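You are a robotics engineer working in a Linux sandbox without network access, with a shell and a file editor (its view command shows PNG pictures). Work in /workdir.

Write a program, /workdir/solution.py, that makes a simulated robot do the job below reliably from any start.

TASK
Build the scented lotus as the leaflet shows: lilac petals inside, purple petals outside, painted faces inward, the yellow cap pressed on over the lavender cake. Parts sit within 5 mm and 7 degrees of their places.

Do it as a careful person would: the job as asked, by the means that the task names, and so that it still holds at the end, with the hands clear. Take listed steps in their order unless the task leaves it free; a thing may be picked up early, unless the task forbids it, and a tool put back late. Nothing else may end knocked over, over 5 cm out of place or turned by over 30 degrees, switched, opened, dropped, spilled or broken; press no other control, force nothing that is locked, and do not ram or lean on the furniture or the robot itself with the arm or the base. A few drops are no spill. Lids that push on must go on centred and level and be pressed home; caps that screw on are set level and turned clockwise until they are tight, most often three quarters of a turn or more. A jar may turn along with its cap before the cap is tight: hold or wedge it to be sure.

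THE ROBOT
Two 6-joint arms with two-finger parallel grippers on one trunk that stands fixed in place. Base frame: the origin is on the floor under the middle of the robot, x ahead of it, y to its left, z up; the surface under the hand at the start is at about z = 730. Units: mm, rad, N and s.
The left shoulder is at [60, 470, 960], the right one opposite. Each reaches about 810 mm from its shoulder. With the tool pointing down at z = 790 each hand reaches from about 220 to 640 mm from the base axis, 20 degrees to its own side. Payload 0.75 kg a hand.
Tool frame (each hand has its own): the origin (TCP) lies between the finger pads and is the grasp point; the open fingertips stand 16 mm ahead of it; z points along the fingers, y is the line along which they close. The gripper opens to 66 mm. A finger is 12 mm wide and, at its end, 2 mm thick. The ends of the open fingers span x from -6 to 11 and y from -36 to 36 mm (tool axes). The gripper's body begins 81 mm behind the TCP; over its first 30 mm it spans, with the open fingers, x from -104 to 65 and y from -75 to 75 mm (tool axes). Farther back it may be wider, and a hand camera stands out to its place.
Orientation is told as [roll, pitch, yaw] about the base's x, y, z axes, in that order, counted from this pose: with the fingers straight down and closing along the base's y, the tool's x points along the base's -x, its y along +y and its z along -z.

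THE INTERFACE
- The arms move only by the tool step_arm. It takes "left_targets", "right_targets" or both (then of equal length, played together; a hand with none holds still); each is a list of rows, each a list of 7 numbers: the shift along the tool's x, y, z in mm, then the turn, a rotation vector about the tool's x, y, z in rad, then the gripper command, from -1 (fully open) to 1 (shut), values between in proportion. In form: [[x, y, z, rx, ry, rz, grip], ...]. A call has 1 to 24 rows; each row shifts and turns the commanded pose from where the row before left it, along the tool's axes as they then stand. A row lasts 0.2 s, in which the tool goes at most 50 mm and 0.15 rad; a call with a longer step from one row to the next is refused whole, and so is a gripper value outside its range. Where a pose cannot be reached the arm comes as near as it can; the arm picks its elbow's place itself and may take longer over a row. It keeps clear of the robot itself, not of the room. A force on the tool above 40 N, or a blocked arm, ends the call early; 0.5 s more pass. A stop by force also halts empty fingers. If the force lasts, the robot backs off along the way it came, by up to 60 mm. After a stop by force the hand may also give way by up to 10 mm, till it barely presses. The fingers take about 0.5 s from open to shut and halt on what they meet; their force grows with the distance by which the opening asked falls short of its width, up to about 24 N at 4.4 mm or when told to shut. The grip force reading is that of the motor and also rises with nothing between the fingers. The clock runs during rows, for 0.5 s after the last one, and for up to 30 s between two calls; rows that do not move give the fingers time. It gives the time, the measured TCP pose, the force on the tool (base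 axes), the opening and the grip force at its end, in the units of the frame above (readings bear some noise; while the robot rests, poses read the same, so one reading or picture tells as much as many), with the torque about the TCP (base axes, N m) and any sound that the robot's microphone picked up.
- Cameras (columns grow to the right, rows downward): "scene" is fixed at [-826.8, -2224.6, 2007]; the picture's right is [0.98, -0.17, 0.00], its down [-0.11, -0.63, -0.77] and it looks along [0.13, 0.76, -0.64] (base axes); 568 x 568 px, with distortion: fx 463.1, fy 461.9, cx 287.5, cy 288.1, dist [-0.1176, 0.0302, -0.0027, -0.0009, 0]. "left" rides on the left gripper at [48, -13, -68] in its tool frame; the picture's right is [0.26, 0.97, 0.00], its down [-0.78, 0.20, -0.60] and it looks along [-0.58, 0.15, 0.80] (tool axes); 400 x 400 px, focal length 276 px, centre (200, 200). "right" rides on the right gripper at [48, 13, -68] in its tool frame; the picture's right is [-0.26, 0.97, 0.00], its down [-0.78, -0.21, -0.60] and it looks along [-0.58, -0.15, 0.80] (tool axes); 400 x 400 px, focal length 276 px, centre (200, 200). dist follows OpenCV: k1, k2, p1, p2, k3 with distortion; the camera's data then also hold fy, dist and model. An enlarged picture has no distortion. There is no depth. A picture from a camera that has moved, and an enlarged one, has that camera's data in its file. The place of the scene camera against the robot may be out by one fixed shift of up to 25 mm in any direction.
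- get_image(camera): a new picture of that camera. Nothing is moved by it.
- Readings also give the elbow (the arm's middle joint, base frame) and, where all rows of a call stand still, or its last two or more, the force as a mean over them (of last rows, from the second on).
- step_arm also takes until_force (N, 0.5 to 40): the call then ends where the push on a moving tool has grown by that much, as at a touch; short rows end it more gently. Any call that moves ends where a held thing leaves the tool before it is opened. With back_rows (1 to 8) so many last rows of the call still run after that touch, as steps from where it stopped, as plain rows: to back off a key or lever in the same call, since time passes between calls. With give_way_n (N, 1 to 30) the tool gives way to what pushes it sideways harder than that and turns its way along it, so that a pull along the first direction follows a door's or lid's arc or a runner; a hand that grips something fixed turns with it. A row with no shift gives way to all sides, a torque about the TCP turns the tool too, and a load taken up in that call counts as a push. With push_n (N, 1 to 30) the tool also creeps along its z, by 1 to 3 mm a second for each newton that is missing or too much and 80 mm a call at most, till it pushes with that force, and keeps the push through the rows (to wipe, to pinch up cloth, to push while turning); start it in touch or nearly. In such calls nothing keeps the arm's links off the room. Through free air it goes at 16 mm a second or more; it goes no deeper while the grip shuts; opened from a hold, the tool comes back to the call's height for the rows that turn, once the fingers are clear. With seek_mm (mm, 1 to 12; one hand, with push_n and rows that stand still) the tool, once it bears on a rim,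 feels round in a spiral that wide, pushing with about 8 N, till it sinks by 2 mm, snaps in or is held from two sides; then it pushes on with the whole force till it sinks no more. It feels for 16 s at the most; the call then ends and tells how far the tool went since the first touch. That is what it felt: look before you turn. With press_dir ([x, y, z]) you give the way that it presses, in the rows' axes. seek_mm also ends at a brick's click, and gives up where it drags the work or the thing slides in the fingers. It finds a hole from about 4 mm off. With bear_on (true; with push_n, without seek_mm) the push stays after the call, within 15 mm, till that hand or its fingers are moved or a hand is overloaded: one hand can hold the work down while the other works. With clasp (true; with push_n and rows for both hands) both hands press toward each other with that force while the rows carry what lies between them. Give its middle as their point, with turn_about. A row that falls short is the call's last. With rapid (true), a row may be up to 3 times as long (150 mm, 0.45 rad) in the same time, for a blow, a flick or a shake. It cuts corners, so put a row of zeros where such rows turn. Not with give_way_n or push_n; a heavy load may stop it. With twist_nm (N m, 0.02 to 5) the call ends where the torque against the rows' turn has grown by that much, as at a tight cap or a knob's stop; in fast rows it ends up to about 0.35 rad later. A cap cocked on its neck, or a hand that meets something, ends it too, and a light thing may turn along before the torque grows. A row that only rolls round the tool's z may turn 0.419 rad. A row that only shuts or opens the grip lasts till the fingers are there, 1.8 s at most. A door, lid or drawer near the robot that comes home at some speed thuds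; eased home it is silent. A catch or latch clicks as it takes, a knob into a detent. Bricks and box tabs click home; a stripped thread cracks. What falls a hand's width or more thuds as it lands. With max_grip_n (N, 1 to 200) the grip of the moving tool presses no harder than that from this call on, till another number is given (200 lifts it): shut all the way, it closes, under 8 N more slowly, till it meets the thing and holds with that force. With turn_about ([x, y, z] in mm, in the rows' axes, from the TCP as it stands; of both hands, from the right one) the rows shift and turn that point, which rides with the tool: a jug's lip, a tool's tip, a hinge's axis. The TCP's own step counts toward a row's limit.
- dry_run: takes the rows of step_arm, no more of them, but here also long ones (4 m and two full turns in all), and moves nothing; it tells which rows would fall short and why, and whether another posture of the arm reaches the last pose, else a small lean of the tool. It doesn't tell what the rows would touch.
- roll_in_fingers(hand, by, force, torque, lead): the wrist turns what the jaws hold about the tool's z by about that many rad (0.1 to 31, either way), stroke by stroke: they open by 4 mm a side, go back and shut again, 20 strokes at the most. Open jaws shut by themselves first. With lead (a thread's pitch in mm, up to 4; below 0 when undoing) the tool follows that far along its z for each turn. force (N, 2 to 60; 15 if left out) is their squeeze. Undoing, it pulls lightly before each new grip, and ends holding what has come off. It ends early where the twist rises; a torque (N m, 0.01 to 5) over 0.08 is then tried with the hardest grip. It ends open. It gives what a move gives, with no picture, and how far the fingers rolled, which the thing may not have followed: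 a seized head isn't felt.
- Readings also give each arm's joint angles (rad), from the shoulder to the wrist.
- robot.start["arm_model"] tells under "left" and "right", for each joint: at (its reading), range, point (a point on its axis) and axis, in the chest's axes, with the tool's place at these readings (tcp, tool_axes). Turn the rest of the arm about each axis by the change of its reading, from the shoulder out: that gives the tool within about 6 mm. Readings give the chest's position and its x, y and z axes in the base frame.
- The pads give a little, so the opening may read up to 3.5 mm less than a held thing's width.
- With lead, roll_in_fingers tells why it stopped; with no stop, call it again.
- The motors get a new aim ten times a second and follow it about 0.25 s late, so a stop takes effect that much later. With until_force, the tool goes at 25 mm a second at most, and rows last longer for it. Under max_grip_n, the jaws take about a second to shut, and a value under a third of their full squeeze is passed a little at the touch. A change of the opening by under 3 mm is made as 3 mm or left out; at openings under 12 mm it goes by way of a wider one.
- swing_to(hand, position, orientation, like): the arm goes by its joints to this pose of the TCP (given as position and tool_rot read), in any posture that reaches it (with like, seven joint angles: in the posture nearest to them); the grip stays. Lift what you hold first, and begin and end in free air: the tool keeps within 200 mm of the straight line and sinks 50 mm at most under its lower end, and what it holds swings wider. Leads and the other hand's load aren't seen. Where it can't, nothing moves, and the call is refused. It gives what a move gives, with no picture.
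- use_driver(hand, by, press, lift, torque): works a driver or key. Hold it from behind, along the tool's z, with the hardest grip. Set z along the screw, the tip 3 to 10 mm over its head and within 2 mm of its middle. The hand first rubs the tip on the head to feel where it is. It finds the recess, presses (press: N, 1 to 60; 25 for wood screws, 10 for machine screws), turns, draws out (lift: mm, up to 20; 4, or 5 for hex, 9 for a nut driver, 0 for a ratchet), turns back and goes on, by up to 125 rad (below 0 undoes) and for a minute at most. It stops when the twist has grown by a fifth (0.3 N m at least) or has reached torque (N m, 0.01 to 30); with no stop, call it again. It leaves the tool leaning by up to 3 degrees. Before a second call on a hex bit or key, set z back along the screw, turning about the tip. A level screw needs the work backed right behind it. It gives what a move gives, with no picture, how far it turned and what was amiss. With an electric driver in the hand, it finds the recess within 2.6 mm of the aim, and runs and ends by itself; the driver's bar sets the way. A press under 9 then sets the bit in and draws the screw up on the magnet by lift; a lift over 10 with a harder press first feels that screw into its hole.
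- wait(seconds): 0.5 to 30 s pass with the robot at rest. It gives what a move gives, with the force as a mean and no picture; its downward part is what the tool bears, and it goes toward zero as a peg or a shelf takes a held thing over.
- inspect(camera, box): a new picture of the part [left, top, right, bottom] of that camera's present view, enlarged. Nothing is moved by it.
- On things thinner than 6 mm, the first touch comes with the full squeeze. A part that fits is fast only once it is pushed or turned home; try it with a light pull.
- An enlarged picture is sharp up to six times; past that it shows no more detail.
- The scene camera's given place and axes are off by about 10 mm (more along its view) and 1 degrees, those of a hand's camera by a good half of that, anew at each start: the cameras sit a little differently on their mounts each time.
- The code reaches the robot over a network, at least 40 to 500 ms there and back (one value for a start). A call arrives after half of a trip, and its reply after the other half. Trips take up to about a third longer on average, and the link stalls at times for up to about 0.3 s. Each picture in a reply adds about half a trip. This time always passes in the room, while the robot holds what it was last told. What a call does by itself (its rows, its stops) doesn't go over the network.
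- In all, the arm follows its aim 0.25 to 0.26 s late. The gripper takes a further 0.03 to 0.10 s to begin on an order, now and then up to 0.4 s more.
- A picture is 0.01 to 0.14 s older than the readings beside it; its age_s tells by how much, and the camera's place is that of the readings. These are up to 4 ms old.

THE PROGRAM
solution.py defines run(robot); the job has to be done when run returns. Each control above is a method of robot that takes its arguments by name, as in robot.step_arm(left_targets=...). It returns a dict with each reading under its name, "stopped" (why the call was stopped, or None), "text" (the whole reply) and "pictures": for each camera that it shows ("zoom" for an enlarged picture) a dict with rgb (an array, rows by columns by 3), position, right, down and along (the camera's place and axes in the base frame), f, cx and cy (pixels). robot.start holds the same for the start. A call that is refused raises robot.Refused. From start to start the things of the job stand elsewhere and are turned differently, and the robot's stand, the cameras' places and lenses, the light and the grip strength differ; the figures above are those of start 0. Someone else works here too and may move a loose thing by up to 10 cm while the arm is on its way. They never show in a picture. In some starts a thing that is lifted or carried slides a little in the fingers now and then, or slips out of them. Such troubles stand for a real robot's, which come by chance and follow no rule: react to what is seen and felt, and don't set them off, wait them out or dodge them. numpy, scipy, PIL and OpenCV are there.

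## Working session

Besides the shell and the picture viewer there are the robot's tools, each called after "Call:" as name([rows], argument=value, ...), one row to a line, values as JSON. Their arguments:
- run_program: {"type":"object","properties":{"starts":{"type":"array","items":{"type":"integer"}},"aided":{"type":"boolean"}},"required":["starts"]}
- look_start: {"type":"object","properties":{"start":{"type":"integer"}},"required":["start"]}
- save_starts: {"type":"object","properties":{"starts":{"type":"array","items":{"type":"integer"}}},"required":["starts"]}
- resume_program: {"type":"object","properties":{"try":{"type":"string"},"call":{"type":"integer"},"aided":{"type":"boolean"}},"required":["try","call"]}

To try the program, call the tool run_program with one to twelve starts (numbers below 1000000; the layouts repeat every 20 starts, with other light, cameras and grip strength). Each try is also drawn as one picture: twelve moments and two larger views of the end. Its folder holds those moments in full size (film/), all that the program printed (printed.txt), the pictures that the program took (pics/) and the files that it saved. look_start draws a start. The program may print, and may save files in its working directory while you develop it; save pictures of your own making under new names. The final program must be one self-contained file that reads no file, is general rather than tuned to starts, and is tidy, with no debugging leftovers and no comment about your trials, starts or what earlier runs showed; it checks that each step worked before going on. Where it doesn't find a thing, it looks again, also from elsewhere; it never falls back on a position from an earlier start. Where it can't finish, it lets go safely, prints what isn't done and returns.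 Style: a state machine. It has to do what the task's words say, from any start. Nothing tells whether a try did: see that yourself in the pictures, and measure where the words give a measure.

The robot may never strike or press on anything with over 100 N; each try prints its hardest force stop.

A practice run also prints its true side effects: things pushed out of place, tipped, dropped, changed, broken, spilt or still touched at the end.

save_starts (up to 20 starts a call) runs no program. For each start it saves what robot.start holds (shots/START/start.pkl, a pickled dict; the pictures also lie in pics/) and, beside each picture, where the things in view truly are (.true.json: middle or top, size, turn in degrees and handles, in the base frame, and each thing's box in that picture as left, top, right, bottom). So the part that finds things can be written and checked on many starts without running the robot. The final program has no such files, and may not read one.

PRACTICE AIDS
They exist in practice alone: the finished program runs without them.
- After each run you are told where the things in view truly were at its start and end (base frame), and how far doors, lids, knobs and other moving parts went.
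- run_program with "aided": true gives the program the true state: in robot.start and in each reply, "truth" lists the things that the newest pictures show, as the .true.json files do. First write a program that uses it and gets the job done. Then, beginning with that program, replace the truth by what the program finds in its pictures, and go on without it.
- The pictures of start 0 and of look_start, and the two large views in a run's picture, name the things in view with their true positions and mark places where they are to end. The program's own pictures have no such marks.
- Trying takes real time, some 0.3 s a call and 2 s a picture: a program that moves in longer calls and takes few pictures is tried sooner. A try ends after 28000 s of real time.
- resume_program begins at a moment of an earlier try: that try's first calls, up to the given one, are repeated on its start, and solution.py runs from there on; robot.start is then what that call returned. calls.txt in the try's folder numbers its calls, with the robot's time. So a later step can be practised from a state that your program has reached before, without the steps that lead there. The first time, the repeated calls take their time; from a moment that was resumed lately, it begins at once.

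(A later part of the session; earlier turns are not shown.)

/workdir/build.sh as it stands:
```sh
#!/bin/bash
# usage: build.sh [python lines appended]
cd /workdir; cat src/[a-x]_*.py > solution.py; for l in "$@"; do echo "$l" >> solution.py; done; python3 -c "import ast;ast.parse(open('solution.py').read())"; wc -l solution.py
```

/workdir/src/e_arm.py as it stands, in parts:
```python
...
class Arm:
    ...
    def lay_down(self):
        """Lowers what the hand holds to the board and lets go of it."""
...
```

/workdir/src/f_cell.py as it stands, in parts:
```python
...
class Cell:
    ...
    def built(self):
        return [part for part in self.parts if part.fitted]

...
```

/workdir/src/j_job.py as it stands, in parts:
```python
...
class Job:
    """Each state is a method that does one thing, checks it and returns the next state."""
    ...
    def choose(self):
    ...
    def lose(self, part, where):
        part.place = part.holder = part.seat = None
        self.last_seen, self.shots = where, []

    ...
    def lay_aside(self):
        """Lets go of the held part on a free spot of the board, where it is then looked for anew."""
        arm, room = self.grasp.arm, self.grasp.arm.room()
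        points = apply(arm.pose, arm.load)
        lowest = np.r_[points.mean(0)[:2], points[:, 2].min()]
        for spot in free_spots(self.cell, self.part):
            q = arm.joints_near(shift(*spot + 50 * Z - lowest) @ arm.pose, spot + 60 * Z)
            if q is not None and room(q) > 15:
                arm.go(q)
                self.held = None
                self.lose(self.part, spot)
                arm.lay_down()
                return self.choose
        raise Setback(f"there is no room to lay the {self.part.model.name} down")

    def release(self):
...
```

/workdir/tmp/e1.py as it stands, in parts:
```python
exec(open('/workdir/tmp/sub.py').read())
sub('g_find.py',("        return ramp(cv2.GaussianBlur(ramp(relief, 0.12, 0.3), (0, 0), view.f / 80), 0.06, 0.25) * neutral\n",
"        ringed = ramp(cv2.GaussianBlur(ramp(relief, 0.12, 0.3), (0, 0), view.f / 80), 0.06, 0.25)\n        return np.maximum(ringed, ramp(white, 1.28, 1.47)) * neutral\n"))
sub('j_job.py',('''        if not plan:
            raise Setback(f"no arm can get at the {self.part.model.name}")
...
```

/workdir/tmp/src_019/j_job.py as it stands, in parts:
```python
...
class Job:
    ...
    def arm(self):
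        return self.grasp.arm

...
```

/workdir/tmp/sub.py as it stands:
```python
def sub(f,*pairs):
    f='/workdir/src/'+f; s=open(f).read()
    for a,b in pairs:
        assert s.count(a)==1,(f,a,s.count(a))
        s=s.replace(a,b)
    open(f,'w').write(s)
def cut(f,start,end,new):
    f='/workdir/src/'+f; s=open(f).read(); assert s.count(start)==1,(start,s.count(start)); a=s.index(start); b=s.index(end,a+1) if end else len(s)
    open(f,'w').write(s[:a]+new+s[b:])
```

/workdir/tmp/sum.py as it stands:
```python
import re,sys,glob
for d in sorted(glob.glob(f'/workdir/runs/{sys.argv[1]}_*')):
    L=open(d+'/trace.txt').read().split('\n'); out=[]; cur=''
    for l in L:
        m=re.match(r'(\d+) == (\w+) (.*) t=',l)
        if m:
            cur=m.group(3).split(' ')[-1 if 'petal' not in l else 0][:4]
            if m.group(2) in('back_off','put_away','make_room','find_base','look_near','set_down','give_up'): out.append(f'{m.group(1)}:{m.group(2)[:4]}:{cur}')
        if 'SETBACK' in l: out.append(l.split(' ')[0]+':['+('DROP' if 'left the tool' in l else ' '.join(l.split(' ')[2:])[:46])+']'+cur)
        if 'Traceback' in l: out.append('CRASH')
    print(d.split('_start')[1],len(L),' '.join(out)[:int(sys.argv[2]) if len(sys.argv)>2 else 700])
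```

```bash
cd /workdir && python3 - <<'E'
exec(open('tmp/sub.py').read())
sub('j_job.py',
('''                self.held = None
                self.lose(self.part, spot)
                arm.lay_down()
''','''                arm.lay_down()
                self.held = None
                self.lose(self.part, spot)
'''))
E
cat tmp/res.py; python3 tmp/res.py 051_start123 457 choose; sed -n 458,461p runs/051_start123/calls.txt | cut -c1-100
```

```text
import sys,pickle,zlib,base64,subprocess
run,n,state=sys.argv[1],int(sys.argv[2]),sys.argv[3]
S=pickle.load(open(f'/workdir/runs/{run}/snap.pkl','rb'))
subprocess.run(['/workdir/build.sh',*[open(f).read() for f in sys.argv[4:]]])
open('/workdir/solution.py','a').write(f"RESUME=({state!r},{base64.b64encode(zlib.compress(S[n,state]))!r})\n")
2574 solution.py
458 1042.3 s step_arm
459 1043.4 s step_arm
460 1044.6 s swing_to
461 1050.4 s step_arm
```

Call:
resume_program(try="051_start123", call=457)

```text
start 123: the program ran to its end; ended at 1708 s after 283 calls; force stops 0; side effects: none; picture: runs/052_start123/film.png
truly, at the start (base frame, mm): scent cup middle [288.0, 85.0, 752.0], turned 139.0 degrees; lavender cake middle [363.0, 182.0, 754.0], turned 166.0 degrees; lilac petal middle [308.0, 255.0, 810.0], turned -90.0 degrees; lilac petal middle [368.0, 292.0, 810.0], turned -90.0 degrees; lilac petal middle [428.0, 329.0, 810.0], turned -90.0 degrees; lilac petal middle [488.0, 366.0, 810.0], turned -90.0 degrees; lilac petal middle [548.0, 403.0, 810.0], turned -90.0 degrees; purple petal middle [301.0, -195.0, 825.0], turned -90.0 degrees; purple petal middle [361.0, -232.0, 825.0], turned -90.0 degrees; purple petal middle [421.0, -269.0, 825.0], turned -90.0 degrees; purple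 petal middle [481.0, -306.0, 825.0], turned -90.0 degrees; purple petal middle [541.0, -343.0, 825.0], turned -90.0 degrees; flower heart cap middle [575.0, -206.0, 754.0], turned -27.0 degrees; lotus base middle [465.0, 30.0, 764.0], turned -90.0 degrees; grey craft board middle [430.0, 30.0, 744.0], turned -90.0 degrees
truly, at the end (base frame, mm): scent cup middle [463.0, 26.0, 776.0], turned 160.0 degrees; lilac petal middle [419.0, 58.0, 833.0], turned 54.0 degrees; lilac petal middle [419.0, -7.0, 833.0], turned 126.0 degrees; lilac petal middle [481.0, -26.0, 833.0], turned -162.0 degrees; lilac petal middle [518.0, 26.0, 833.0], turned -90.0 degrees; lilac petal middle [480.0, 78.0, 833.0], turned -18.0 degrees; purple petal middle [350.0, 24.0, 835.0], turned 90.0 degrees; purple petal middle [554.0, 94.0, 835.0], turned -54.0 degrees; purple petal middle [427.0, 133.0, 835.0], turned 18.0 degrees; purple petal middle [556.0, -40.0, 835.0], turned -126.0 degrees; purple petal middle [429.0, -83.0, 835.0], turned 162.0 degrees; flower heart cap middle [463.0, 26.0, 798.0], turned 22.0 degrees
Setback: the purple petal does not show in the hand None
The lotus is built.
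last: 281 == stop purple petal t=1699 built 13
```

```bash
cd /workdir && grep -c lay_aside runs/052_start123/trace.txt; grep -E "held|pressed|offset" runs/052_start123/trace.txt | head -14 | cut -c1-140; cat > tmp/blind.py <<'E'
_init=Job.__init__
def init(s,r): _init(s,r); s.blind_looks=4
Job.__init__=init
_ch=Job.choose
Job.choose=lambda s: s.stop if len(s.cell.built())>9 else _ch(s)
Job.choose.__name__='choose'
E
python3 tmp/res.py 051_start123 457 choose tmp/blind.py
```

```text
0
37 held 0.83 58 [-1.  -0.3  1.6  0.1 -0.6  0. ]
37 held final 0.79 58 [-0.6  0.  -0.4 -0.   0.4  0. ]
37 offset [-34.   -0.8   2.4] [-0.4 -0.1  0.2]
58 held 0.77 247 [-1.6 -0.4  2.3  0.8  0.9 -0.7]
58 held final 0.74 247 [-0.  0. -0.  0. -0. -0.]
58 offset [-0.6 -0.3 30.3] [-0.4 -1.1 -1.5]
66 held 0.76 135 [-0.1 -0.  -1.   0.2 -0.6 -0.1]
66 held final 0.69 135 [ 0.   0.  -0.2  0.4 -0.1 -0.2]
66 pressed [ 0.4 -0.9  1.8] [ 0.3  0.2 57. ]
85 held 0.55 158 [ 1.  -0.  -2.6  0.   0.8  0. ]
85 held again 0.55 158 [ 0.9 -0.  -2.5  0.   0.6 -0. ]
85 held final 0.63 387 [ 0.3 -0.2  0.1  0.2  0.5 -0. ]
85 offset [ 3.7 -5.4 34.1] [-2.1 -0.3 -0.7]
92 held 0.56 166 [ 2.  -0.  -0.5  0.   0.9 -0. ]
2581 solution.py
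```

Call:
resume_program(try="051_start123", call=457)

```text
start 123: the program ran to its end; ended at 1314 s after 121 calls; force stops 0; side effects: none; picture: runs/053_start123/film.png
truly, at the start (base frame, mm): scent cup middle [288.0, 85.0, 752.0], turned 139.0 degrees; lavender cake middle [363.0, 182.0, 754.0], turned 166.0 degrees; lilac petal middle [308.0, 255.0, 810.0], turned -90.0 degrees; lilac petal middle [368.0, 292.0, 810.0], turned -90.0 degrees; lilac petal middle [428.0, 329.0, 810.0], turned -90.0 degrees; lilac petal middle [488.0, 366.0, 810.0], turned -90.0 degrees; lilac petal middle [548.0, 403.0, 810.0], turned -90.0 degrees; purple petal middle [301.0, -195.0, 825.0], turned -90.0 degrees; purple petal middle [361.0, -232.0, 825.0], turned -90.0 degrees; purple petal middle [421.0, -269.0, 825.0], turned -90.0 degrees; purple petal middle [481.0, -306.0, 825.0], turned -90.0 degrees; purple petal middle [541.0, -343.0, 825.0], turned -90.0 degrees; flower heart cap middle [575.0, -206.0, 754.0], turned -27.0 degrees; lotus base middle [465.0, 30.0, 764.0], turned -90.0 degrees; grey craft board middle [430.0, 30.0, 744.0], turned -90.0 degrees
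truly, at the end (base frame, mm): scent cup middle [464.0, 28.0, 776.0], turned -56.0 degrees; lilac petal middle [481.0, -24.0, 833.0], turned -161.0 degrees; lilac petal middle [519.0, 28.0, 833.0], turned -89.0 degrees; lilac petal middle [480.0, 80.0, 833.0], turned -17.0 degrees; lilac petal middle [420.0, 60.0, 833.0], turned 55.0 degrees; lilac petal middle [420.0, -4.0, 833.0], turned 127.0 degrees; purple petal middle [557.0, -37.0, 835.0], turned -125.0 degrees; purple petal middle [430.0, -80.0, 835.0], turned 163.0 degrees; purple petal middle [418.0, -269.0, 825.0], turned -90.0 degrees; purple petal middle [478.0, -306.0, 825.0], turned -90.0 degrees; purple petal middle [538.0, -343.0, 825.0], turned -90.0 degrees; flower heart cap middle [464.0, 28.0, 798.0], turned 166.0 degrees
Not done: a purple petal is not built in; a purple petal is not built in; a purple petal is not built in
last: 119 == stop purple petal t=1304 built 10
```

```bash
cd /workdir && grep "==" runs/052_start123/trace.txt | head -12 | awk '{printf "%s:%s ",$1,$3}'; echo; grep "==" runs/053_start123/trace.txt | awk '{printf "%s:%s ",$1,$3}'
```

```text
0:choose 0:carry 2:post_lookout 5:align 8:recover 11:choose 11:look_near 21:choose 21:plan 21:approach 28:take 33:carry 
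0:choose 0:lay_aside 4:choose 4:look_near 13:choose 13:plan 13:approach 18:take 23:carry 25:align 27:set_down 28:release 31:choose 31:plan 31:approach 37:take 42:carry 44:align 46:enter 48:press 53:release 56:choose 56:plan 56:approach 61:take 65:carry 66:post_lookout 69:align 72:enter 74:press 80:release 83:choose 83:plan 83:approach 88:take 93:carry 95:post_lookout 98:align 101:enter 103:press 109:release 112:choose 112:check 119:choose 119:stop 
```

```bash
cd /workdir && ls runs/051_start120 | head -20; ls runs/051_start120/film | head -20; ./build.sh; cp -r src tmp/src_054
```

```text
calls.txt
film
film.png
log.pkl
moves.pkl
pics
printed.txt
snap.pkl
solution.py
trace.txt
00_0s.png
01_39s.png
02_103s.png
03_155s.png
04_222s.png
05_314s.png
06_501s.png
07_698s.png
08_865s.png
09_1014s.png
10_1249s.png
11_1441s.png
2574 solution.py
```

Call:
run_program(starts=[214,215,216,217,218,219,220,221,222,223,224,225])

```text
start 214: the program ran to its end; ended at 1770 s after 718 calls; force stops 0; side effects: none; picture: runs/054_start214/film.png
truly, at the start (base frame, mm): scent cup middle [525.0, 261.0, 752.0], turned 78.0 degrees; lavender cake middle [730.0, 375.0, 745.0], turned 96.0 degrees; lilac petal middle [408.0, 255.0, 810.0], turned -90.0 degrees; lilac petal middle [468.0, 292.0, 810.0], turned -90.0 degrees; lilac petal middle [528.0, 329.0, 810.0], turned -90.0 degrees; lilac petal middle [588.0, 366.0, 810.0], turned -90.0 degrees; lilac petal middle [648.0, 403.0, 810.0], turned -90.0 degrees; purple petal middle [401.0, -195.0, 825.0], turned -90.0 degrees; purple petal middle [461.0, -232.0, 825.0], turned -90.0 degrees; purple petal middle [521.0, -269.0, 825.0], turned -90.0 degrees; purple petal middle [581.0, -306.0,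 825.0], turned -90.0 degrees; purple petal middle [641.0, -343.0, 825.0], turned -90.0 degrees; flower heart cap middle [589.0, -140.0, 754.0], turned -51.0 degrees; grey craft board middle [530.0, 30.0, 744.0], turned -90.0 degrees; lotus base middle [565.0, 30.0, 764.0], turned -90.0 degrees
truly, at the end (base frame, mm): scent cup middle [567.0, 24.0, 776.0], turned -85.0 degrees; lilac petal middle [522.0, -9.0, 833.0], turned 126.0 degrees; lilac petal middle [583.0, -28.0, 833.0], turned -162.0 degrees; lilac petal middle [621.0, 24.0, 833.0], turned -90.0 degrees; lilac petal middle [584.0, 76.0, 833.0], turned -18.0 degrees; lilac petal middle [522.0, 56.0, 833.0], turned 54.0 degrees; purple petal middle [453.0, 24.0, 835.0], turned 90.0 degrees; purple petal middle [532.0, 132.0, 835.0], turned 18.0 degrees; purple petal middle [658.0, 90.0, 835.0], turned -54.0 degrees; purple petal middle [658.0, -43.0, 835.0], turned -126.0 degrees; purple petal middle [532.0, -84.0, 835.0], turned 162.0 degrees; flower heart cap middle [567.0, 24.0, 798.0], turned 1.0 degrees
The lotus is built.
last: 716 == stop purple petal t=1759 built 13

start 215: the program ran to its end; ended at 1303 s after 672 calls; force stops 0; side effects: none; picture: runs/054_start215/film.png
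truly, at the start (base frame, mm): scent cup middle [581.0, 316.0, 752.0], turned -86.0 degrees; lavender cake middle [504.0, 431.0, 754.0], turned -22.0 degrees; lilac petal middle [308.0, 255.0, 810.0], turned -90.0 degrees; lilac petal middle [368.0, 292.0, 810.0], turned -90.0 degrees; lilac petal middle [428.0, 329.0, 810.0], turned -90.0 degrees; lilac petal middle [488.0, 366.0, 810.0], turned -90.0 degrees; lilac petal middle [548.0, 403.0, 810.0], turned -90.0 degrees; purple petal middle [301.0, -195.0, 825.0], turned -90.0 degrees; purple petal middle [361.0, -232.0, 825.0], turned -90.0 degrees; purple petal middle [421.0, -269.0, 825.0], turned -90.0 degrees; purple petal middle [481.0, -306.0, 825.0], turned -90.0 degrees; purple petal middle [541.0, -343.0, 825.0], turned -90.0 degrees; flower heart cap middle [477.0, -169.0, 754.0], turned -175.0 degrees; lotus base middle [465.0, 30.0, 764.0], turned -90.0 degrees; grey craft board middle [430.0, 30.0, 744.0], turned -90.0 degrees; scented lotus leaflet middle [726.0, 2.0, 863.0], turned -90.0 degrees
truly, at the end (base frame, mm): scent cup middle [464.0, 24.0, 776.0], turned -136.0 degrees; lilac petal middle [419.0, 55.0, 833.0], turned 54.0 degrees; lilac petal middle [420.0, -9.0, 833.0], turned 126.0 degrees; lilac petal middle [482.0, -28.0, 833.0], turned -162.0 degrees; lilac petal middle [519.0, 24.0, 833.0], turned -90.0 degrees; lilac petal middle [480.0, 76.0, 833.0], turned -18.0 degrees; purple petal middle [351.0, 22.0, 835.0], turned 90.0 degrees; purple petal middle [428.0, 131.0, 835.0], turned 18.0 degrees; purple petal middle [556.0, 91.0, 835.0], turned -54.0 degrees; purple petal middle [557.0, -42.0, 835.0], turned -126.0 degrees; purple petal middle [430.0, -85.0, 835.0],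 turned 162.0 degrees; flower heart cap middle [464.0, 24.0, 798.0], turned 76.0 degrees
The lotus is built.
last: 670 == stop purple petal t=1296 built 13

start 216: the program ran to its end; ended at 1287 s after 649 calls; force stops 0; side effects: none; picture: runs/054_start216/film.png
truly, at the start (base frame, mm): scent cup middle [353.0, -134.0, 752.0], turned 170.0 degrees; lavender cake middle [539.0, 278.0, 754.0], turned -149.0 degrees; lilac petal middle [308.0, 255.0, 810.0], turned -90.0 degrees; lilac petal middle [368.0, 292.0, 810.0], turned -90.0 degrees; lilac petal middle [428.0, 329.0, 810.0], turned -90.0 degrees; lilac petal middle [488.0, 366.0, 810.0], turned -90.0 degrees; lilac petal middle [548.0, 403.0, 810.0], turned -90.0 degrees; purple petal middle [301.0, -195.0, 825.0], turned -90.0 degrees; purple petal middle [361.0, -232.0, 825.0], turned -90.0 degrees; purple petal middle [421.0, -269.0, 825.0], turned -90.0 degrees; purple petal middle [481.0, -306.0, 825.0], turned -90.0 degrees; purple petal middle [541.0, -343.0, 825.0], turned -90.0 degrees; flower heart cap middle [362.0, -347.0, 754.0], turned 93.0 degrees; lotus base middle [465.0, 30.0, 764.0], turned -90.0 degrees; grey craft board middle [430.0, 30.0, 744.0], turned -90.0 degrees
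truly, at the end (base frame, mm): scent cup middle [463.0, 22.0, 776.0], turned -32.0 degrees; lilac petal middle [419.0, 55.0, 833.0], turned 54.0 degrees; lilac petal middle [419.0, -10.0, 833.0], turned 126.0 degrees; lilac petal middle [479.0, -30.0, 833.0], turned -162.0 degrees; lilac petal middle [518.0, 22.0, 833.0], turned -90.0 degrees; lilac petal middle [480.0, 74.0, 833.0], turned -18.0 degrees; purple petal middle [349.0, 22.0, 835.0], turned 90.0 degrees; purple petal middle [428.0, 130.0, 835.0], turned 18.0 degrees; purple petal middle [555.0, 89.0, 835.0], turned -54.0 degrees; purple petal middle [555.0, -44.0, 835.0], turned -126.0 degrees; purple petal middle [428.0, -86.0, 835.0], turned 162.0 degrees; flower heart cap middle [463.0, 22.0, 798.0], turned 34.0 degrees
The lotus is built.
last: 647 == stop purple petal t=1279 built 13

start 217: the program ran to its end; ended at 1606 s after 804 calls; force stops 0; side effects: none; picture: runs/054_start217/film.png
truly, at the start (base frame, mm): scent cup middle [455.0, 505.0, 752.0], turned 65.0 degrees; lavender cake middle [588.0, 440.0, 754.0], turned -130.0 degrees; lilac petal middle [358.0, 355.0, 810.0], turned -90.0 degrees; lilac petal middle [418.0, 392.0, 810.0], turned -90.0 degrees; lilac petal middle [478.0, 429.0, 810.0], turned -90.0 degrees; lilac petal middle [538.0, 466.0, 810.0], turned -90.0 degrees; lilac petal middle [598.0, 503.0, 810.0], turned -90.0 degrees; purple petal middle [351.0, -95.0, 825.0], turned -90.0 degrees; purple petal middle [411.0, -132.0, 825.0], turned -90.0 degrees; purple petal middle [471.0, -169.0, 825.0], turned -90.0 degrees; purple petal middle [531.0, -206.0, 825.0], turned -90.0 degrees; purple petal middle [591.0, -243.0, 825.0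], turned -90.0 degrees; flower heart cap middle [313.0, -8.0, 754.0], turned -107.0 degrees; grey craft board middle [480.0, 130.0, 744.0], turned -90.0 degrees; lotus base middle [515.0, 130.0, 764.0], turned -90.0 degrees
truly, at the end (base frame, mm): scent cup middle [514.0, 126.0, 776.0], turned -142.0 degrees; lilac petal middle [470.0, 158.0, 833.0], turned 54.0 degrees; lilac petal middle [470.0, 94.0, 833.0], turned 126.0 degrees; lilac petal middle [531.0, 73.0, 833.0], turned -162.0 degrees; lilac petal middle [569.0, 125.0, 833.0], turned -90.0 degrees; lilac petal middle [531.0, 177.0, 833.0], turned -18.0 degrees; purple petal middle [401.0, 125.0, 835.0], turned 90.0 degrees; purple petal middle [479.0, 233.0, 835.0], turned 18.0 degrees; purple petal middle [606.0, 192.0, 835.0], turned -54.0 degrees; purple petal middle [606.0, 59.0, 835.0], turned -126.0 degrees; purple petal middle [479.0, 17.0, 835.0], turned 162.0 degrees; flower heart cap middle [514.0, 126.0, 798.0], turned -46.0 degrees
Setback: the left arm was stopped: stopped in row 9 (left hand): the held thing left the tool; the commanded pose is no None
The lotus is built.
last: 802 == stop purple petal t=1596 built 13

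start 218: the program ran to its end; ended at 1356 s after 669 calls; force stops 0; side effects: none; picture: runs/054_start218/film.png
truly, at the start (base frame, mm): scent cup middle [362.0, 400.0, 752.0], turned 72.0 degrees; lavender cake middle [556.0, 298.0, 754.0], turned -143.0 degrees; lilac petal middle [308.0, 255.0, 810.0], turned -90.0 degrees; lilac petal middle [368.0, 292.0, 810.0], turned -90.0 degrees; lilac petal middle [428.0, 329.0, 810.0], turned -90.0 degrees; lilac petal middle [488.0, 366.0, 810.0], turned -90.0 degrees; lilac petal middle [548.0, 403.0, 810.0], turned -90.0 degrees; purple petal middle [301.0, -195.0, 825.0], turned -90.0 degrees; purple petal middle [361.0, -232.0, 825.0], turned -90.0 degrees; purple petal middle [421.0, -269.0, 825.0], turned -90.0 degrees; purple petal middle [481.0, -306.0, 825.0], turned -90.0 degrees; purple petal middle [541.0, -343.0, 825.0], turned -90.0 degrees; flower heart cap middle [371.0, -134.0, 754.0], turned -21.0 degrees; lotus base middle [465.0, 30.0, 764.0], turned -90.0 degrees; grey craft board middle [430.0, 30.0, 744.0], turned -90.0 degrees; scented lotus leaflet middle [756.0, -53.0, 863.0], turned -91.0 degrees
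truly, at the end (base frame, mm): scent cup middle [461.0, 19.0, 776.0], turned -179.0 degrees; lilac petal middle [417.0, 51.0, 833.0], turned 54.0 degrees; lilac petal middle [417.0, -14.0, 833.0], turned 126.0 degrees; lilac petal middle [477.0, -34.0, 833.0], turned -162.0 degrees; lilac petal middle [516.0, 18.0, 833.0], turned -90.0 degrees; lilac petal middle [478.0, 71.0, 833.0], turned -18.0 degrees; purple petal middle [347.0, 19.0, 835.0], turned 90.0 degrees; purple petal middle [426.0, 127.0, 835.0], turned 18.0 degrees; purple petal middle [553.0, 85.0, 835.0], turned -54.0 degrees; purple petal middle [553.0, -48.0, 835.0], turned -126.0 degrees; purple petal middle [426.0, -89.0, 835.0], turned 162.0 degrees; flower heart cap middle [461.0, 19.0, 798.0], turned 133.0 degrees
The lotus is built.
last: 667 == stop purple petal t=1348 built 13

start 219: the program ran to its end; ended at 1283 s after 648 calls; force stops 0; side effects: none; picture: runs/054_start219/film.png
truly, at the start (base frame, mm): scent cup middle [517.0, 263.0, 752.0], turned -179.0 degrees; lavender cake middle [280.0, 154.0, 754.0], turned 70.0 degrees; lilac petal middle [308.0, 255.0, 810.0], turned -90.0 degrees; lilac petal middle [368.0, 292.0, 810.0], turned -90.0 degrees; lilac petal middle [428.0, 329.0, 810.0], turned -90.0 degrees; lilac petal middle [488.0, 366.0, 810.0], turned -90.0 degrees; lilac petal middle [548.0, 403.0, 810.0], turned -90.0 degrees; purple petal middle [301.0, -195.0, 825.0], turned -90.0 degrees; purple petal middle [361.0, -232.0, 825.0], turned -90.0 degrees; purple petal middle [421.0, -269.0, 825.0], turned -90.0 degrees; purple petal middle [481.0, -306.0, 825.0], turned -90.0 degrees; purple petal middle [541.0, -343.0,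 825.0], turned -90.0 degrees; flower heart cap middle [563.0, -192.0, 754.0], turned -102.0 degrees; lotus base middle [465.0, 30.0, 764.0], turned -90.0 degrees; grey craft board middle [430.0, 30.0, 744.0], turned -90.0 degrees
truly, at the end (base frame, mm): scent cup middle [465.0, 24.0, 776.0], turned -150.0 degrees; lilac petal middle [421.0, 56.0, 833.0], turned 54.0 degrees; lilac petal middle [421.0, -8.0, 833.0], turned 126.0 degrees; lilac petal middle [482.0, -28.0, 833.0], turned -162.0 degrees; lilac petal middle [520.0, 24.0, 833.0], turned -90.0 degrees; lilac petal middle [482.0, 76.0, 833.0], turned -18.0 degrees; purple petal middle [352.0, 24.0, 835.0], turned 90.0 degrees; purple petal middle [430.0, 132.0, 835.0], turned 18.0 degrees; purple petal middle [557.0, 91.0, 835.0], turned -54.0 degrees; purple petal middle [557.0, -42.0, 835.0], turned -126.0 degrees; purple petal middle [430.0, -84.0, 835.0], turned 162.0 degrees; flower heart cap middle [465.0, 24.0, 798.0], turned -42.0 degrees
The lotus is built.
last: 647 == stop purple petal t=1277 built 13

start 220: the program ran to its end; ended at 1709 s after 784 calls; force stops 0; side effects: none; picture: runs/054_start220/film.png
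truly, at the start (base frame, mm): scent cup middle [455.0, 189.0, 752.0], turned 164.0 degrees; lavender cake middle [514.0, 219.0, 754.0], turned 73.0 degrees; lilac petal middle [308.0, 255.0, 810.0], turned -90.0 degrees; lilac petal middle [368.0, 292.0, 810.0], turned -90.0 degrees; lilac petal middle [428.0, 329.0, 810.0], turned -90.0 degrees; lilac petal middle [488.0, 366.0, 810.0], turned -90.0 degrees; lilac petal middle [548.0, 403.0, 810.0], turned -90.0 degrees; purple petal middle [301.0, -195.0, 825.0], turned -90.0 degrees; purple petal middle [361.0, -232.0, 825.0], turned -90.0 degrees; purple petal middle [421.0, -269.0, 825.0], turned -90.0 degrees; purple petal middle [481.0, -306.0, 825.0], turned -90.0 degrees; purple petal middle [541.0, -343.0, 825.0], turned -90.0 degrees; flower heart cap middle [329.0, -321.0, 754.0], turned -47.0 degrees; lotus base middle [465.0, 30.0, 764.0], turned -90.0 degrees; grey craft board middle [430.0, 30.0, 744.0], turned -90.0 degrees; scented lotus leaflet middle [731.0, 67.0, 863.0], turned -87.0 degrees
truly, at the end (base frame, mm): scent cup middle [463.0, 22.0, 776.0], turned -13.0 degrees; lilac petal middle [419.0, 54.0, 833.0], turned 54.0 degrees; lilac petal middle [419.0, -10.0, 833.0], turned 126.0 degrees; lilac petal middle [480.0, -30.0, 833.0], turned -162.0 degrees; lilac petal middle [518.0, 23.0, 833.0], turned -90.0 degrees; lilac petal middle [480.0, 74.0, 833.0], turned -18.0 degrees; purple petal middle [350.0, 22.0, 835.0], turned 90.0 degrees; purple petal middle [428.0, 130.0, 835.0], turned 18.0 degrees; purple petal middle [555.0, 89.0, 835.0], turned -54.0 degrees; purple petal middle [556.0, -44.0, 835.0], turned -126.0 degrees; purple petal middle [429.0, -86.0, 835.0],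 turned 162.0 degrees; flower heart cap middle [463.0, 22.0, 798.0], turned 82.0 degrees
Setback: the left arm was stopped: stopped in row 8 (left hand): the held thing left the tool; the commanded pose is no None
Setback: the yellow cap is not where it was None
The lotus is built.
last: 782 == stop purple petal t=1701 built 13

start 221: the program ran to its end; ended at 2108 s after 891 calls; force stops 0; side effects: none; picture: runs/054_start221/film.png
truly, at the start (base frame, mm): scent cup middle [314.0, 340.0, 752.0], turned -128.0 degrees; lilac petal middle [308.0, 255.0, 810.0], turned -90.0 degrees; lilac petal middle [368.0, 292.0, 810.0], turned -90.0 degrees; lilac petal middle [428.0, 329.0, 810.0], turned -90.0 degrees; lilac petal middle [488.0, 366.0, 810.0], turned -90.0 degrees; lilac petal middle [548.0, 403.0, 810.0], turned -90.0 degrees; purple petal middle [301.0, -195.0, 825.0], turned -90.0 degrees; purple petal middle [361.0, -232.0, 825.0], turned -90.0 degrees; purple petal middle [421.0, -269.0, 825.0], turned -90.0 degrees; purple petal middle [481.0, -306.0, 825.0], turned -90.0 degrees; purple petal middle [541.0, -343.0, 825.0], turned -90.0 degrees; flower heart cap middle [465.0, -132.0, 754.0], turned -61.0 degrees; lotus base middle [465.0, 30.0, 764.0], turned -90.0 degrees; grey craft board middle [430.0, 30.0, 744.0], turned -90.0 degrees; scented lotus leaflet middle [742.0, 122.0, 863.0], turned -89.0 degrees
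truly, at the end (base frame, mm): scent cup middle [460.0, 25.0, 776.0], turned -64.0 degrees; lilac petal middle [415.0, 56.0, 833.0], turned 55.0 degrees; lilac petal middle [416.0, -8.0, 833.0], turned 127.0 degrees; lilac petal middle [477.0, -27.0, 833.0], turned -161.0 degrees; lilac petal middle [515.0, 25.0, 833.0], turned -89.0 degrees; lilac petal middle [476.0, 77.0, 833.0], turned -17.0 degrees; purple petal middle [346.0, 24.0, 835.0], turned 91.0 degrees; purple petal middle [423.0, 133.0, 835.0], turned 19.0 degrees; purple petal middle [551.0, 93.0, 835.0], turned -53.0 degrees; purple petal middle [552.0, -41.0, 835.0], turned -125.0 degrees; purple petal middle [426.0, -84.0, 835.0], turned 163.0 degrees; flower heart cap middle [460.0, 25.0, 798.0], turned -99.0 degrees
Setback: the scent cup is not where it was None
The lotus is built.
last: 889 == stop purple petal t=2099 built 13

start 222: the program ran to its end; ended at 1488 s after 697 calls; force stops 0; side effects: none; picture: runs/054_start222/film.png
truly, at the start (base frame, mm): scent cup middle [506.0, 282.0, 752.0], turned 91.0 degrees; lavender cake middle [584.0, 333.0, 754.0], turned -136.0 degrees; lilac petal middle [358.0, 305.0, 810.0], turned -90.0 degrees; lilac petal middle [418.0, 342.0, 810.0], turned -90.0 degrees; lilac petal middle [478.0, 379.0, 810.0], turned -90.0 degrees; lilac petal middle [537.0, 416.0, 810.0], turned -90.0 degrees; lilac petal middle [598.0, 453.0, 810.0], turned -90.0 degrees; purple petal middle [351.0, -145.0, 825.0], turned -90.0 degrees; purple petal middle [411.0, -182.0, 825.0], turned -90.0 degrees; purple petal middle [471.0, -219.0, 825.0], turned -90.0 degrees; purple petal middle [531.0, -256.0, 825.0], turned -90.0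 degrees; purple petal middle [591.0, -293.0, 825.0], turned -90.0 degrees; flower heart cap middle [472.0, -75.0, 754.0], turned 153.0 degrees; grey craft board middle [480.0, 80.0, 744.0], turned -90.0 degrees; lotus base middle [515.0, 80.0, 764.0], turned -90.0 degrees
truly, at the end (base frame, mm): scent cup middle [515.0, 73.0, 776.0], turned -73.0 degrees; lilac petal middle [471.0, 105.0, 833.0], turned 54.0 degrees; lilac petal middle [470.0, 41.0, 833.0], turned 126.0 degrees; lilac petal middle [532.0, 21.0, 833.0], turned -162.0 degrees; lilac petal middle [570.0, 72.0, 833.0], turned -90.0 degrees; lilac petal middle [533.0, 125.0, 833.0], turned -18.0 degrees; purple petal middle [401.0, 74.0, 835.0], turned 90.0 degrees; purple petal middle [480.0, 181.0, 835.0], turned 18.0 degrees; purple petal middle [607.0, 139.0, 835.0], turned -54.0 degrees; purple petal middle [607.0, 6.0, 835.0], turned -126.0 degrees; purple petal middle [480.0, -35.0, 835.0], turned 162.0 degrees; flower heart cap middle [515.0, 73.0, 798.0], turned -177.0 degrees
The lotus is built.
last: 695 == stop purple petal t=1480 built 13

start 223: the program ran to its end; ended at 1456 s after 644 calls; force stops 0; side effects: none; picture: runs/054_start223/film.png
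truly, at the start (base frame, mm): scent cup middle [288.0, 85.0, 752.0], turned 139.0 degrees; lavender cake middle [363.0, 182.0, 754.0], turned 166.0 degrees; lilac petal middle [308.0, 255.0, 810.0], turned -90.0 degrees; lilac petal middle [368.0, 292.0, 810.0], turned -90.0 degrees; lilac petal middle [428.0, 329.0, 810.0], turned -90.0 degrees; lilac petal middle [488.0, 366.0, 810.0], turned -90.0 degrees; lilac petal middle [548.0, 403.0, 810.0], turned -90.0 degrees; purple petal middle [301.0, -195.0, 825.0], turned -90.0 degrees; purple petal middle [361.0, -232.0, 825.0], turned -90.0 degrees; purple petal middle [421.0, -269.0, 825.0], turned -90.0 degrees; flower heart cap middle [575.0, -206.0, 754.0], turned -27.0 degrees; lotus base middle [465.0, 30.0, 764.0], turned -90.0 degrees; grey craft board middle [430.0, 30.0, 744.0], turned -90.0 degrees
truly, at the end (base frame, mm): scent cup middle [461.0, 19.0, 776.0], turned 160.0 degrees; lilac petal middle [417.0, 51.0, 833.0], turned 54.0 degrees; lilac petal middle [417.0, -13.0, 833.0], turned 126.0 degrees; lilac petal middle [477.0, -33.0, 833.0], turned -162.0 degrees; lilac petal middle [516.0, 19.0, 833.0], turned -90.0 degrees; lilac petal middle [478.0, 71.0, 833.0], turned -18.0 degrees; purple petal middle [347.0, 19.0, 835.0], turned 90.0 degrees; purple petal middle [426.0, 127.0, 835.0], turned 18.0 degrees; purple petal middle [553.0, 85.0, 835.0], turned -54.0 degrees; purple petal middle [553.0, -48.0, 835.0], turned -126.0 degrees; purple petal middle [426.0, -89.0, 835.0], turned 162.0 degrees; flower heart cap middle [461.0, 19.0, 798.0], turned -18.0 degrees
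The lotus is built.
last: 642 == stop purple petal t=1448 built 13

start 224: the program ran to its end; ended at 1276 s after 651 calls; force stops 0; side effects: none; picture: runs/054_start224/film.png
truly, at the start (base frame, mm): scent cup middle [394.0, 392.0, 752.0], turned -175.0 degrees; lavender cake middle [509.0, 197.0, 754.0], turned 170.0 degrees; lilac petal middle [308.0, 255.0, 810.0], turned -90.0 degrees; lilac petal middle [368.0, 292.0, 810.0], turned -90.0 degrees; lilac petal middle [428.0, 329.0, 810.0], turned -90.0 degrees; lilac petal middle [488.0, 366.0, 810.0], turned -90.0 degrees; lilac petal middle [548.0, 403.0, 810.0], turned -90.0 degrees; purple petal middle [301.0, -195.0, 825.0], turned -90.0 degrees; purple petal middle [361.0, -232.0, 825.0], turned -90.0 degrees; purple petal middle [421.0, -269.0, 825.0], turned -90.0 degrees; purple petal middle [481.0, -306.0, 825.0], turned -90.0 degrees; purple petal middle [541.0, -343.0, 825.0], turned -90.0 degrees; flower heart cap middle [460.0, -181.0, 754.0], turned -175.0 degrees; lotus base middle [465.0, 30.0, 764.0], turned -90.0 degrees; grey craft board middle [430.0, 30.0, 744.0], turned -90.0 degrees; scented lotus leaflet middle [761.0, 49.0, 863.0], turned -78.0 degrees
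truly, at the end (base frame, mm): scent cup middle [463.0, 23.0, 776.0], turned -143.0 degrees; lilac petal middle [419.0, 56.0, 833.0], turned 54.0 degrees; lilac petal middle [418.0, -9.0, 833.0], turned 126.0 degrees; lilac petal middle [480.0, -28.0, 833.0], turned -162.0 degrees; lilac petal middle [517.0, 24.0, 833.0], turned -90.0 degrees; lilac petal middle [479.0, 76.0, 833.0], turned -18.0 degrees; purple petal middle [349.0, 24.0, 835.0], turned 90.0 degrees; purple petal middle [428.0, 132.0, 835.0], turned 18.0 degrees; purple petal middle [555.0, 90.0, 835.0], turned -54.0 degrees; purple petal middle [554.0, -43.0, 835.0], turned -126.0 degrees; purple petal middle [427.0, -84.0, 835.0], turned 162.0 degrees; flower heart cap middle [463.0, 23.0, 798.0], turned 6.0 degrees
The lotus is built.
last: 649 == stop purple petal t=1268 built 13

start 225: the program ran to its end; ended at 1432 s after 662 calls; force stops 0; side effects: none; picture: runs/054_start225/film.png
truly, at the start (base frame, mm): scent cup middle [596.0, 365.0, 752.0], turned 36.0 degrees; lavender cake middle [446.0, 266.0, 754.0], turned 36.0 degrees; lilac petal middle [308.0, 305.0, 810.0], turned -90.0 degrees; lilac petal middle [368.0, 342.0, 810.0], turned -90.0 degrees; lilac petal middle [428.0, 379.0, 810.0], turned -90.0 degrees; lilac petal middle [487.0, 416.0, 810.0], turned -90.0 degrees; lilac petal middle [548.0, 453.0, 810.0], turned -90.0 degrees; purple petal middle [301.0, -145.0, 825.0], turned -90.0 degrees; purple petal middle [361.0, -182.0, 825.0], turned -90.0 degrees; purple petal middle [421.0, -219.0, 825.0], turned -90.0 degrees; purple petal middle [481.0, -256.0, 825.0], turned -90.0 degrees; purple petal middle [541.0, -293.0, 825.0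], turned -90.0 degrees; flower heart cap middle [382.0, -109.0, 754.0], turned 110.0 degrees; lotus base middle [465.0, 80.0, 764.0], turned -90.0 degrees; grey craft board middle [430.0, 80.0, 744.0], turned -90.0 degrees; scented lotus leaflet middle [756.0, 15.0, 863.0], turned -88.0 degrees
truly, at the end (base frame, mm): scent cup middle [465.0, 76.0, 776.0], turned 13.0 degrees; lilac petal middle [420.0, 107.0, 833.0], turned 54.0 degrees; lilac petal middle [421.0, 43.0, 833.0], turned 126.0 degrees; lilac petal middle [482.0, 23.0, 833.0], turned -162.0 degrees; lilac petal middle [520.0, 76.0, 833.0], turned -90.0 degrees; lilac petal middle [482.0, 128.0, 833.0], turned -18.0 degrees; purple petal middle [351.0, 76.0, 835.0], turned 90.0 degrees; purple petal middle [430.0, 183.0, 835.0], turned 18.0 degrees; purple petal middle [557.0, 142.0, 835.0], turned -54.0 degrees; purple petal middle [557.0, 9.0, 835.0], turned -126.0 degrees; purple petal middle [430.0, -33.0, 835.0], turned 162.0 degrees; flower heart cap middle [465.0, 76.0, 798.0], turned -17.0 degrees
The lotus is built.
last: 660 == stop purple petal t=1424 built 13
```

```bash
cd /workdir; python3 tmp/sum.py 054 520
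```

```text
214 610 97:make:cake
215 583 223:back:lila 281:back:lila 389:back:lila
216 549 
217 643 67:[DROP]cup 70:look:cup
218 562 
219 576 262:back:lila 369:back:lila
220 654 62:[DROP]cup 65:look:cup 149:[the yellow cap is not where it was]cap 151:look:cap 175:put_:cap 200:put_:cap 224:put_:cap 239:make:cap 259:back:purp 488:back:lila
221 692 83:back:cup 87:put_:cup 110:[the scent cup is not where it was]cup 113:look:cup 141:put_:cup 166:put_:cup 191:put_:cup 215:put_:cup 239:put_:cup 263:put_:cup 288:put_:cup
222 584 
223 557 
224 558 
225 557 
```

View /workdir/runs/054_start218/film.png

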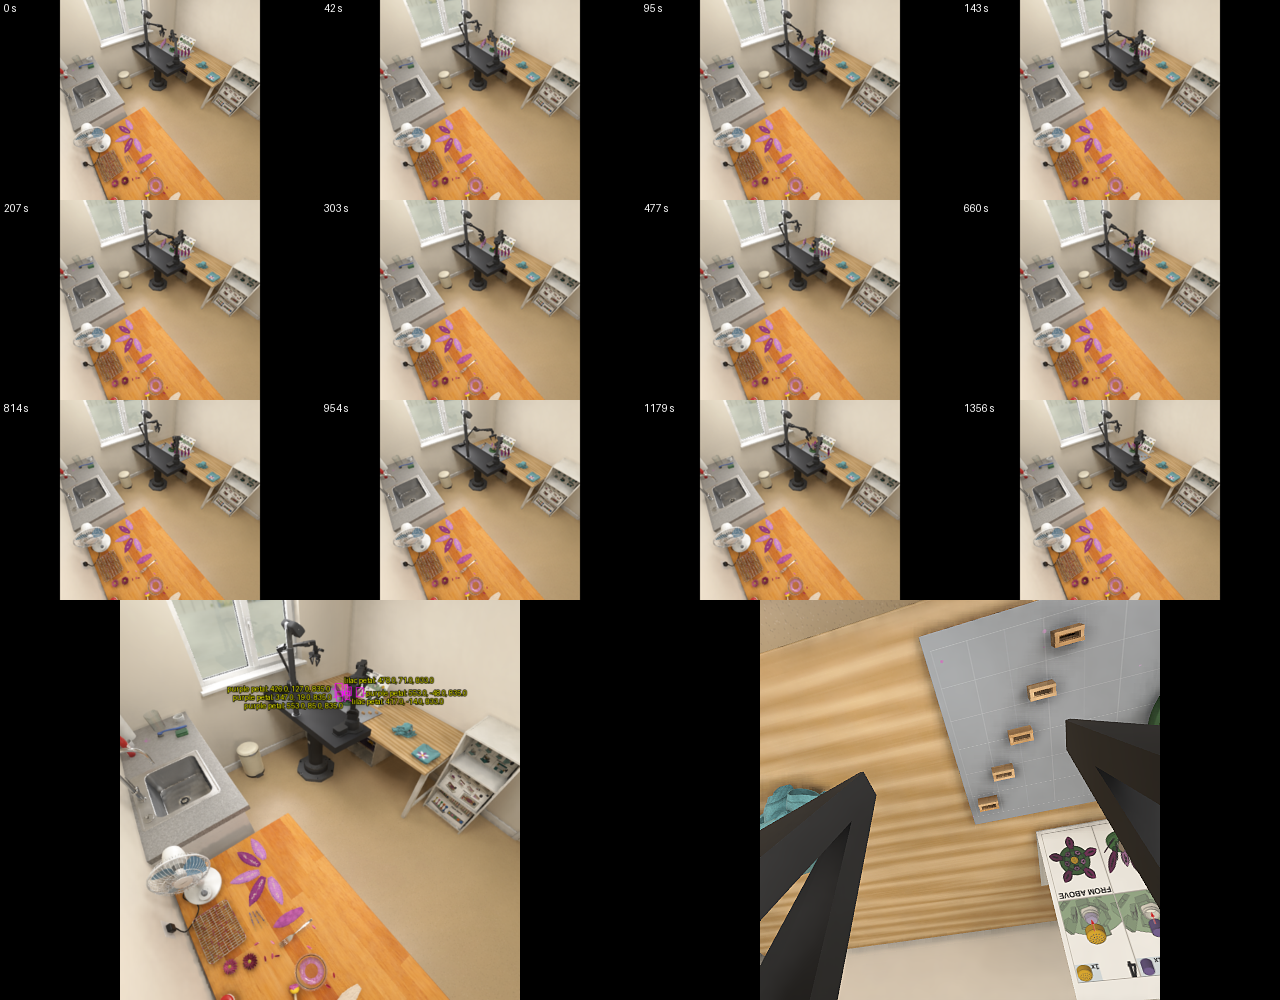

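```bash
cd /workdir && awk '$1>=54 && $1<=170' runs/054_start221/trace.txt | grep -v "== \(choose\|take\|carry\|release\|approach\)" | cut -c1-190 | head -70; echo; awk '$1>=149 && $1<=245' runs/054_start220/trace.txt | grep -v "== \(choose\|take\|carry\|release\|approach\)" | cut -c1-190 | head -50
```

```text
57 posture (0.82 0.27 721 [0. 0. 1.]) (0.82 0.27 719 [ 0. -0.  1.]) (0.82 0.27 719 [ 0. -0.  1.]) (0.82 0.27 716 [0. 0. 1.]) (0.82 0.27 718 [-0.  0.  1.]) (0.82 0.27 719 [0. 0. 1.])
57 examined [312.4 342.9 752.8] [0. 0. 1.] [307.1 339.8 773.4]
57 == plan scent cup t=125
57 grasp left [-0.2  0.  -1. ] 2.33 61.00 [464.   34.6 764.4]
64 loose 0.79 628 [-0.9 -0.1 -0.4  0.  -0.5  0. ] [311.4 342.7 752.3]
71 grip 40.10 12.40
75 == align scent cup t=186
77 base 0.74 662 [ 1.5 -0.6 -0.7  0.1  0.1 -0.1]
77 held 0.81 556 [-0.1 -0.  -0.2 -0.1 -0.6 -0. ]
77 held final 0.73 551 [ 0.2  0.  -0.1 -0.3  0.3 -0.1]
77 offset [ 3.3  2.2 24.9] [ 0.2  0.  -0.1]
77 == enter scent cup t=186
78 lower 15.10 0.00 [ 0.6  0.5 14.8] [ 8.1 10.5  1.2] 40.10 None
78 mouth [ 0.6  0.5 14.8]
79 lower 2.60 0.00 [-0.9 -2.2  7.6] [2.6 5.6 7.8] 40.10 None
79 == press scent cup t=191
80 lower -2 0 [-0.7  0.5  1.7] [-2.   0.5  9.5] 40.40 None
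81 lower -2 4 [-0.4  0.8  0.7] [ 6.2 11.7  8.8] 40.40 None
83 base 0.73 474 [ 0.4 -0.8 -1.   0.  -0.1  0. ]
83 held 0.78 518 [-0.1 -0.3 -2.9  0.5 -2.2  0.1]
83 held final 0.67 548 [ 1.1 -0.6 -0.5  1.5  2.2  0.3]
83 pressed [1.1 1.3 4.6] [-2.  -0.8 57. ]
83 == back_off scent cup t=194
85 == align scent cup t=199
87 base 0.74 621 [-0.7  0.2 -0.9 -0.   0.1  0. ]
87 held 0.78 571 [ 2.3 -0.1 -0.7  0.2  5.6  0. ]
87 held again 0.79 588 [ 2.   1.6  1.1 -4.6  9.9 -0.4]
87 held final 0.71 588 [-0.1  0.6 -0.1 -2.  -0.5  0. ]
87 offset [-0.8 -2.4 23.4] [ 6.   9.5 -0.4]
87 == put_away scent cup t=199
94 == examine scent cup t=230
104 posture (0.82 0.32 716 [ 0. -0.  1.]) (0.82 0.32 716 [0. 0. 1.]) (0.82 0.32 716 [ 0. -0.  1.]) (0.82 0.32 717 [0. 0. 1.]) (0.82 0.32 716 [0. 0. 1.]) (0.82 0.32 716 [0. 0. 1.])
104 examined [313.4 341.5 752.7] [ 0. -0.  1.] [309.7 339.9 771.4]
104 == plan scent cup t=250
104 grasp left [ 0.3  0.  -0.9] 2.54 61.00 [465.2  33.4 764.4]
110 loose 0.16 716 [ 8.7 -8.   2.2 -0.2  0.1  0. ] [322.1 333.5 754.9]
110 SETBACK the scent cup is not where it was
110 == recover scent cup t=271
113 == look_near scent cup t=278
121 found scent cup (0.83 [362.  342.6 765.2])
121 parts (sce [362. 343. 752.] 0) (lav [348. 221. 740.] 0) (yel [ 465. -126.  740.] 0) (lil [365. 296. 744.] -1) (lil [304. 261. 742.] 0) (lil [424. 334. 743.] -1) (lil [545. 406. 744.] 1) 
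121 == examine scent cup t=296
130 posture (0.82 0.31 720 [-0. -0.  1.]) (0.82 0.31 719 [-0. -0.  1.]) (0.82 0.31 719 [-0. -0.  1.]) (0.82 0.31 718 [-0. -0.  1.]) (0.82 0.31 717 [-0.  0.  1.]) (0.82 0.31 719 [-0.  0.  1.]
130 examined [363.1 341.7 752.6] [-0. -0.  1.] [362.5 345.3 771.3]
130 == plan scent cup t=316
130 grasp left [-0.2  0.  -1. ] 3.37 61.00 [465.2  33.4 764.4]
137 loose 0.78 640 [ 0.1  0.   0.2  0.3 -0.7 -0. ] [363.  341.7 752.8]
140 grip 40.10 12.80
141 == put_away scent cup t=353
146 == examine scent cup t=363
156 posture (0.81 0.30 719 [-0. -0.  1.]) (0.81 0.29 718 [-0. -0.  1.]) (0.81 0.29 717 [-0. -0.  1.]) (0.81 0.30 719 [-0. -0.  1.]) (0.81 0.29 717 [-0.  0.  1.]) (0.81 0.30 718 [-0.  0.  1.]
156 examined [363.  341.7 752.8] [-0. -0.  1.] [361.8 345.5 768.7]
156 == plan scent cup t=386
156 grasp left [-0.2  0.  -1. ] 3.38 61.00 [465.2  33.4 764.4]
161 loose 0.79 636 [ 0.4 -0.7 -0.2  0.1 -0.5 -0. ] [363.2 340.9 752.6]
165 grip 40.00 13.50
166 == put_away scent cup t=414

149 loose 0.09 232 [-1.   5.7  1.9 -0.1  0.   0. ] [ 328.1 -315.5  755.9]
149 SETBACK the yellow cap is not where it was
149 == recover yellow cap t=309
151 == look_near yellow cap t=314
158 found yellow cap (0.83 [ 304.1 -243.6  754.4])
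158 parts (yel [ 304. -244.  739.] 0) (lil [371. 291. 744.] -2) (lil [434. 330. 743.] -1) (lil [309. 255. 743.] 1) (lil [559. 403. 744.] -3) (lil [495. 367. 743.] 3) (pur [ 544. -345.  744.]
158 == examine yellow cap t=330
167 posture (0.73 0.78 230 [-0.  0.  1.]) (0.72 0.78 230 [0.  0.1 1. ]) (0.72 0.78 230 [-0.   0.1  1. ]) (0.68 0.78 209 [ 0.4 -0.6  0.7]) (0.67 0.77 227 [-0.4 -0.7  0.6]) (0.66 0.78 226 [-0.
167 examined [ 304.2 -241.9  751.9] [-0.  0.  1.] [ 305.1 -243.7  749.3]
167 == plan yellow cap t=351
167 grasp right [-0.6  0.  -0.8] 4.38 66.00 [465.6  29.2 784.2]
171 loose 0.80 178 [ 1.5  0.3  2.5  0.5 -0.2 -0. ] [ 305.7 -241.7  754.4]
174 grip 46.20 16.30
175 == put_away yellow cap t=374
180 == examine yellow cap t=384
190 posture (0.76 0.79 228 [-0. -0.  1.]) (0.76 0.79 229 [-0. -0.  1.]) (0.76 0.79 229 [-0. -0.  1.]) (0.76 0.79 230 [-0. -0.  1.]) (0.69 0.78 199 [ 0.4 -0.6  0.7]) (0.68 0.78 225 [-0.4 -0.7
190 examined [ 308.2 -240.2  752.9] [-0. -0.  1.] [ 309.1 -242.2  748.9]
190 == plan yellow cap t=408
190 grasp right [-0.6  0.  -0.8] 4.96 66.00 [465.6  29.2 784.2]
194 loose 0.81 176 [ 0.5  0.1  1.2  0.5 -0.1 -0. ] [ 308.8 -240.2  754.1]
199 grip 46.10 17.90
200 == put_away yellow cap t=434
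205 == examine yellow cap t=444
215 posture (0.78 0.78 230 [-0. -0.  1.]) (0.78 0.78 229 [-0. -0.  1.]) (0.78 0.78 229 [ 0. -0.  1.]) (0.71 0.78 203 [ 0.4 -0.6  0.7]) (0.71 0.77 207 [ 0.2 -0.8  0.6]) (0.69 0.77 228 [-0.4 -
215 examined [ 309.4 -237.4  754.9] [-0. -0.  1.] [ 310.2 -239.5  749.7]
215 == plan yellow cap t=468
215 grasp right [-0.6  0.  -0.8] 5.29 66.00 [465.6  29.2 784.2]
219 loose 0.80 180 [ 0.7  0.1 -1.1  0.4 -0.2 -0. ] [ 310.  -237.4  753.8]
223 grip 46.20 15.90
224 == put_away yellow cap t=492
229 == examine yellow cap t=502
239 posture (0.78 0.84 214 [ 0.2 -0.4  0.9]) (0.77 0.85 199 [ 0.3 -0.4  0.9]) (0.66 0.83 223 [-0.5 -0.6  0.7]) (0.67 0.82 250 [-0.5 -0.8  0.2]) (0.65 0.82 179 [-0.3 -0.4  0.9]) (0.62 0.86 24
239 examined [ 322.7 -234.6  762.4] [ 0.2 -0.4  0.9] [ 321.5 -229.3  752.7]
239 == plan yellow cap t=526
239 == make_room yellow cap t=526
244 loose 0.81 198 [-0.   2.6  0.1  1.  -2.6  0.3] [ 296.9 -195.7  824.4]
```

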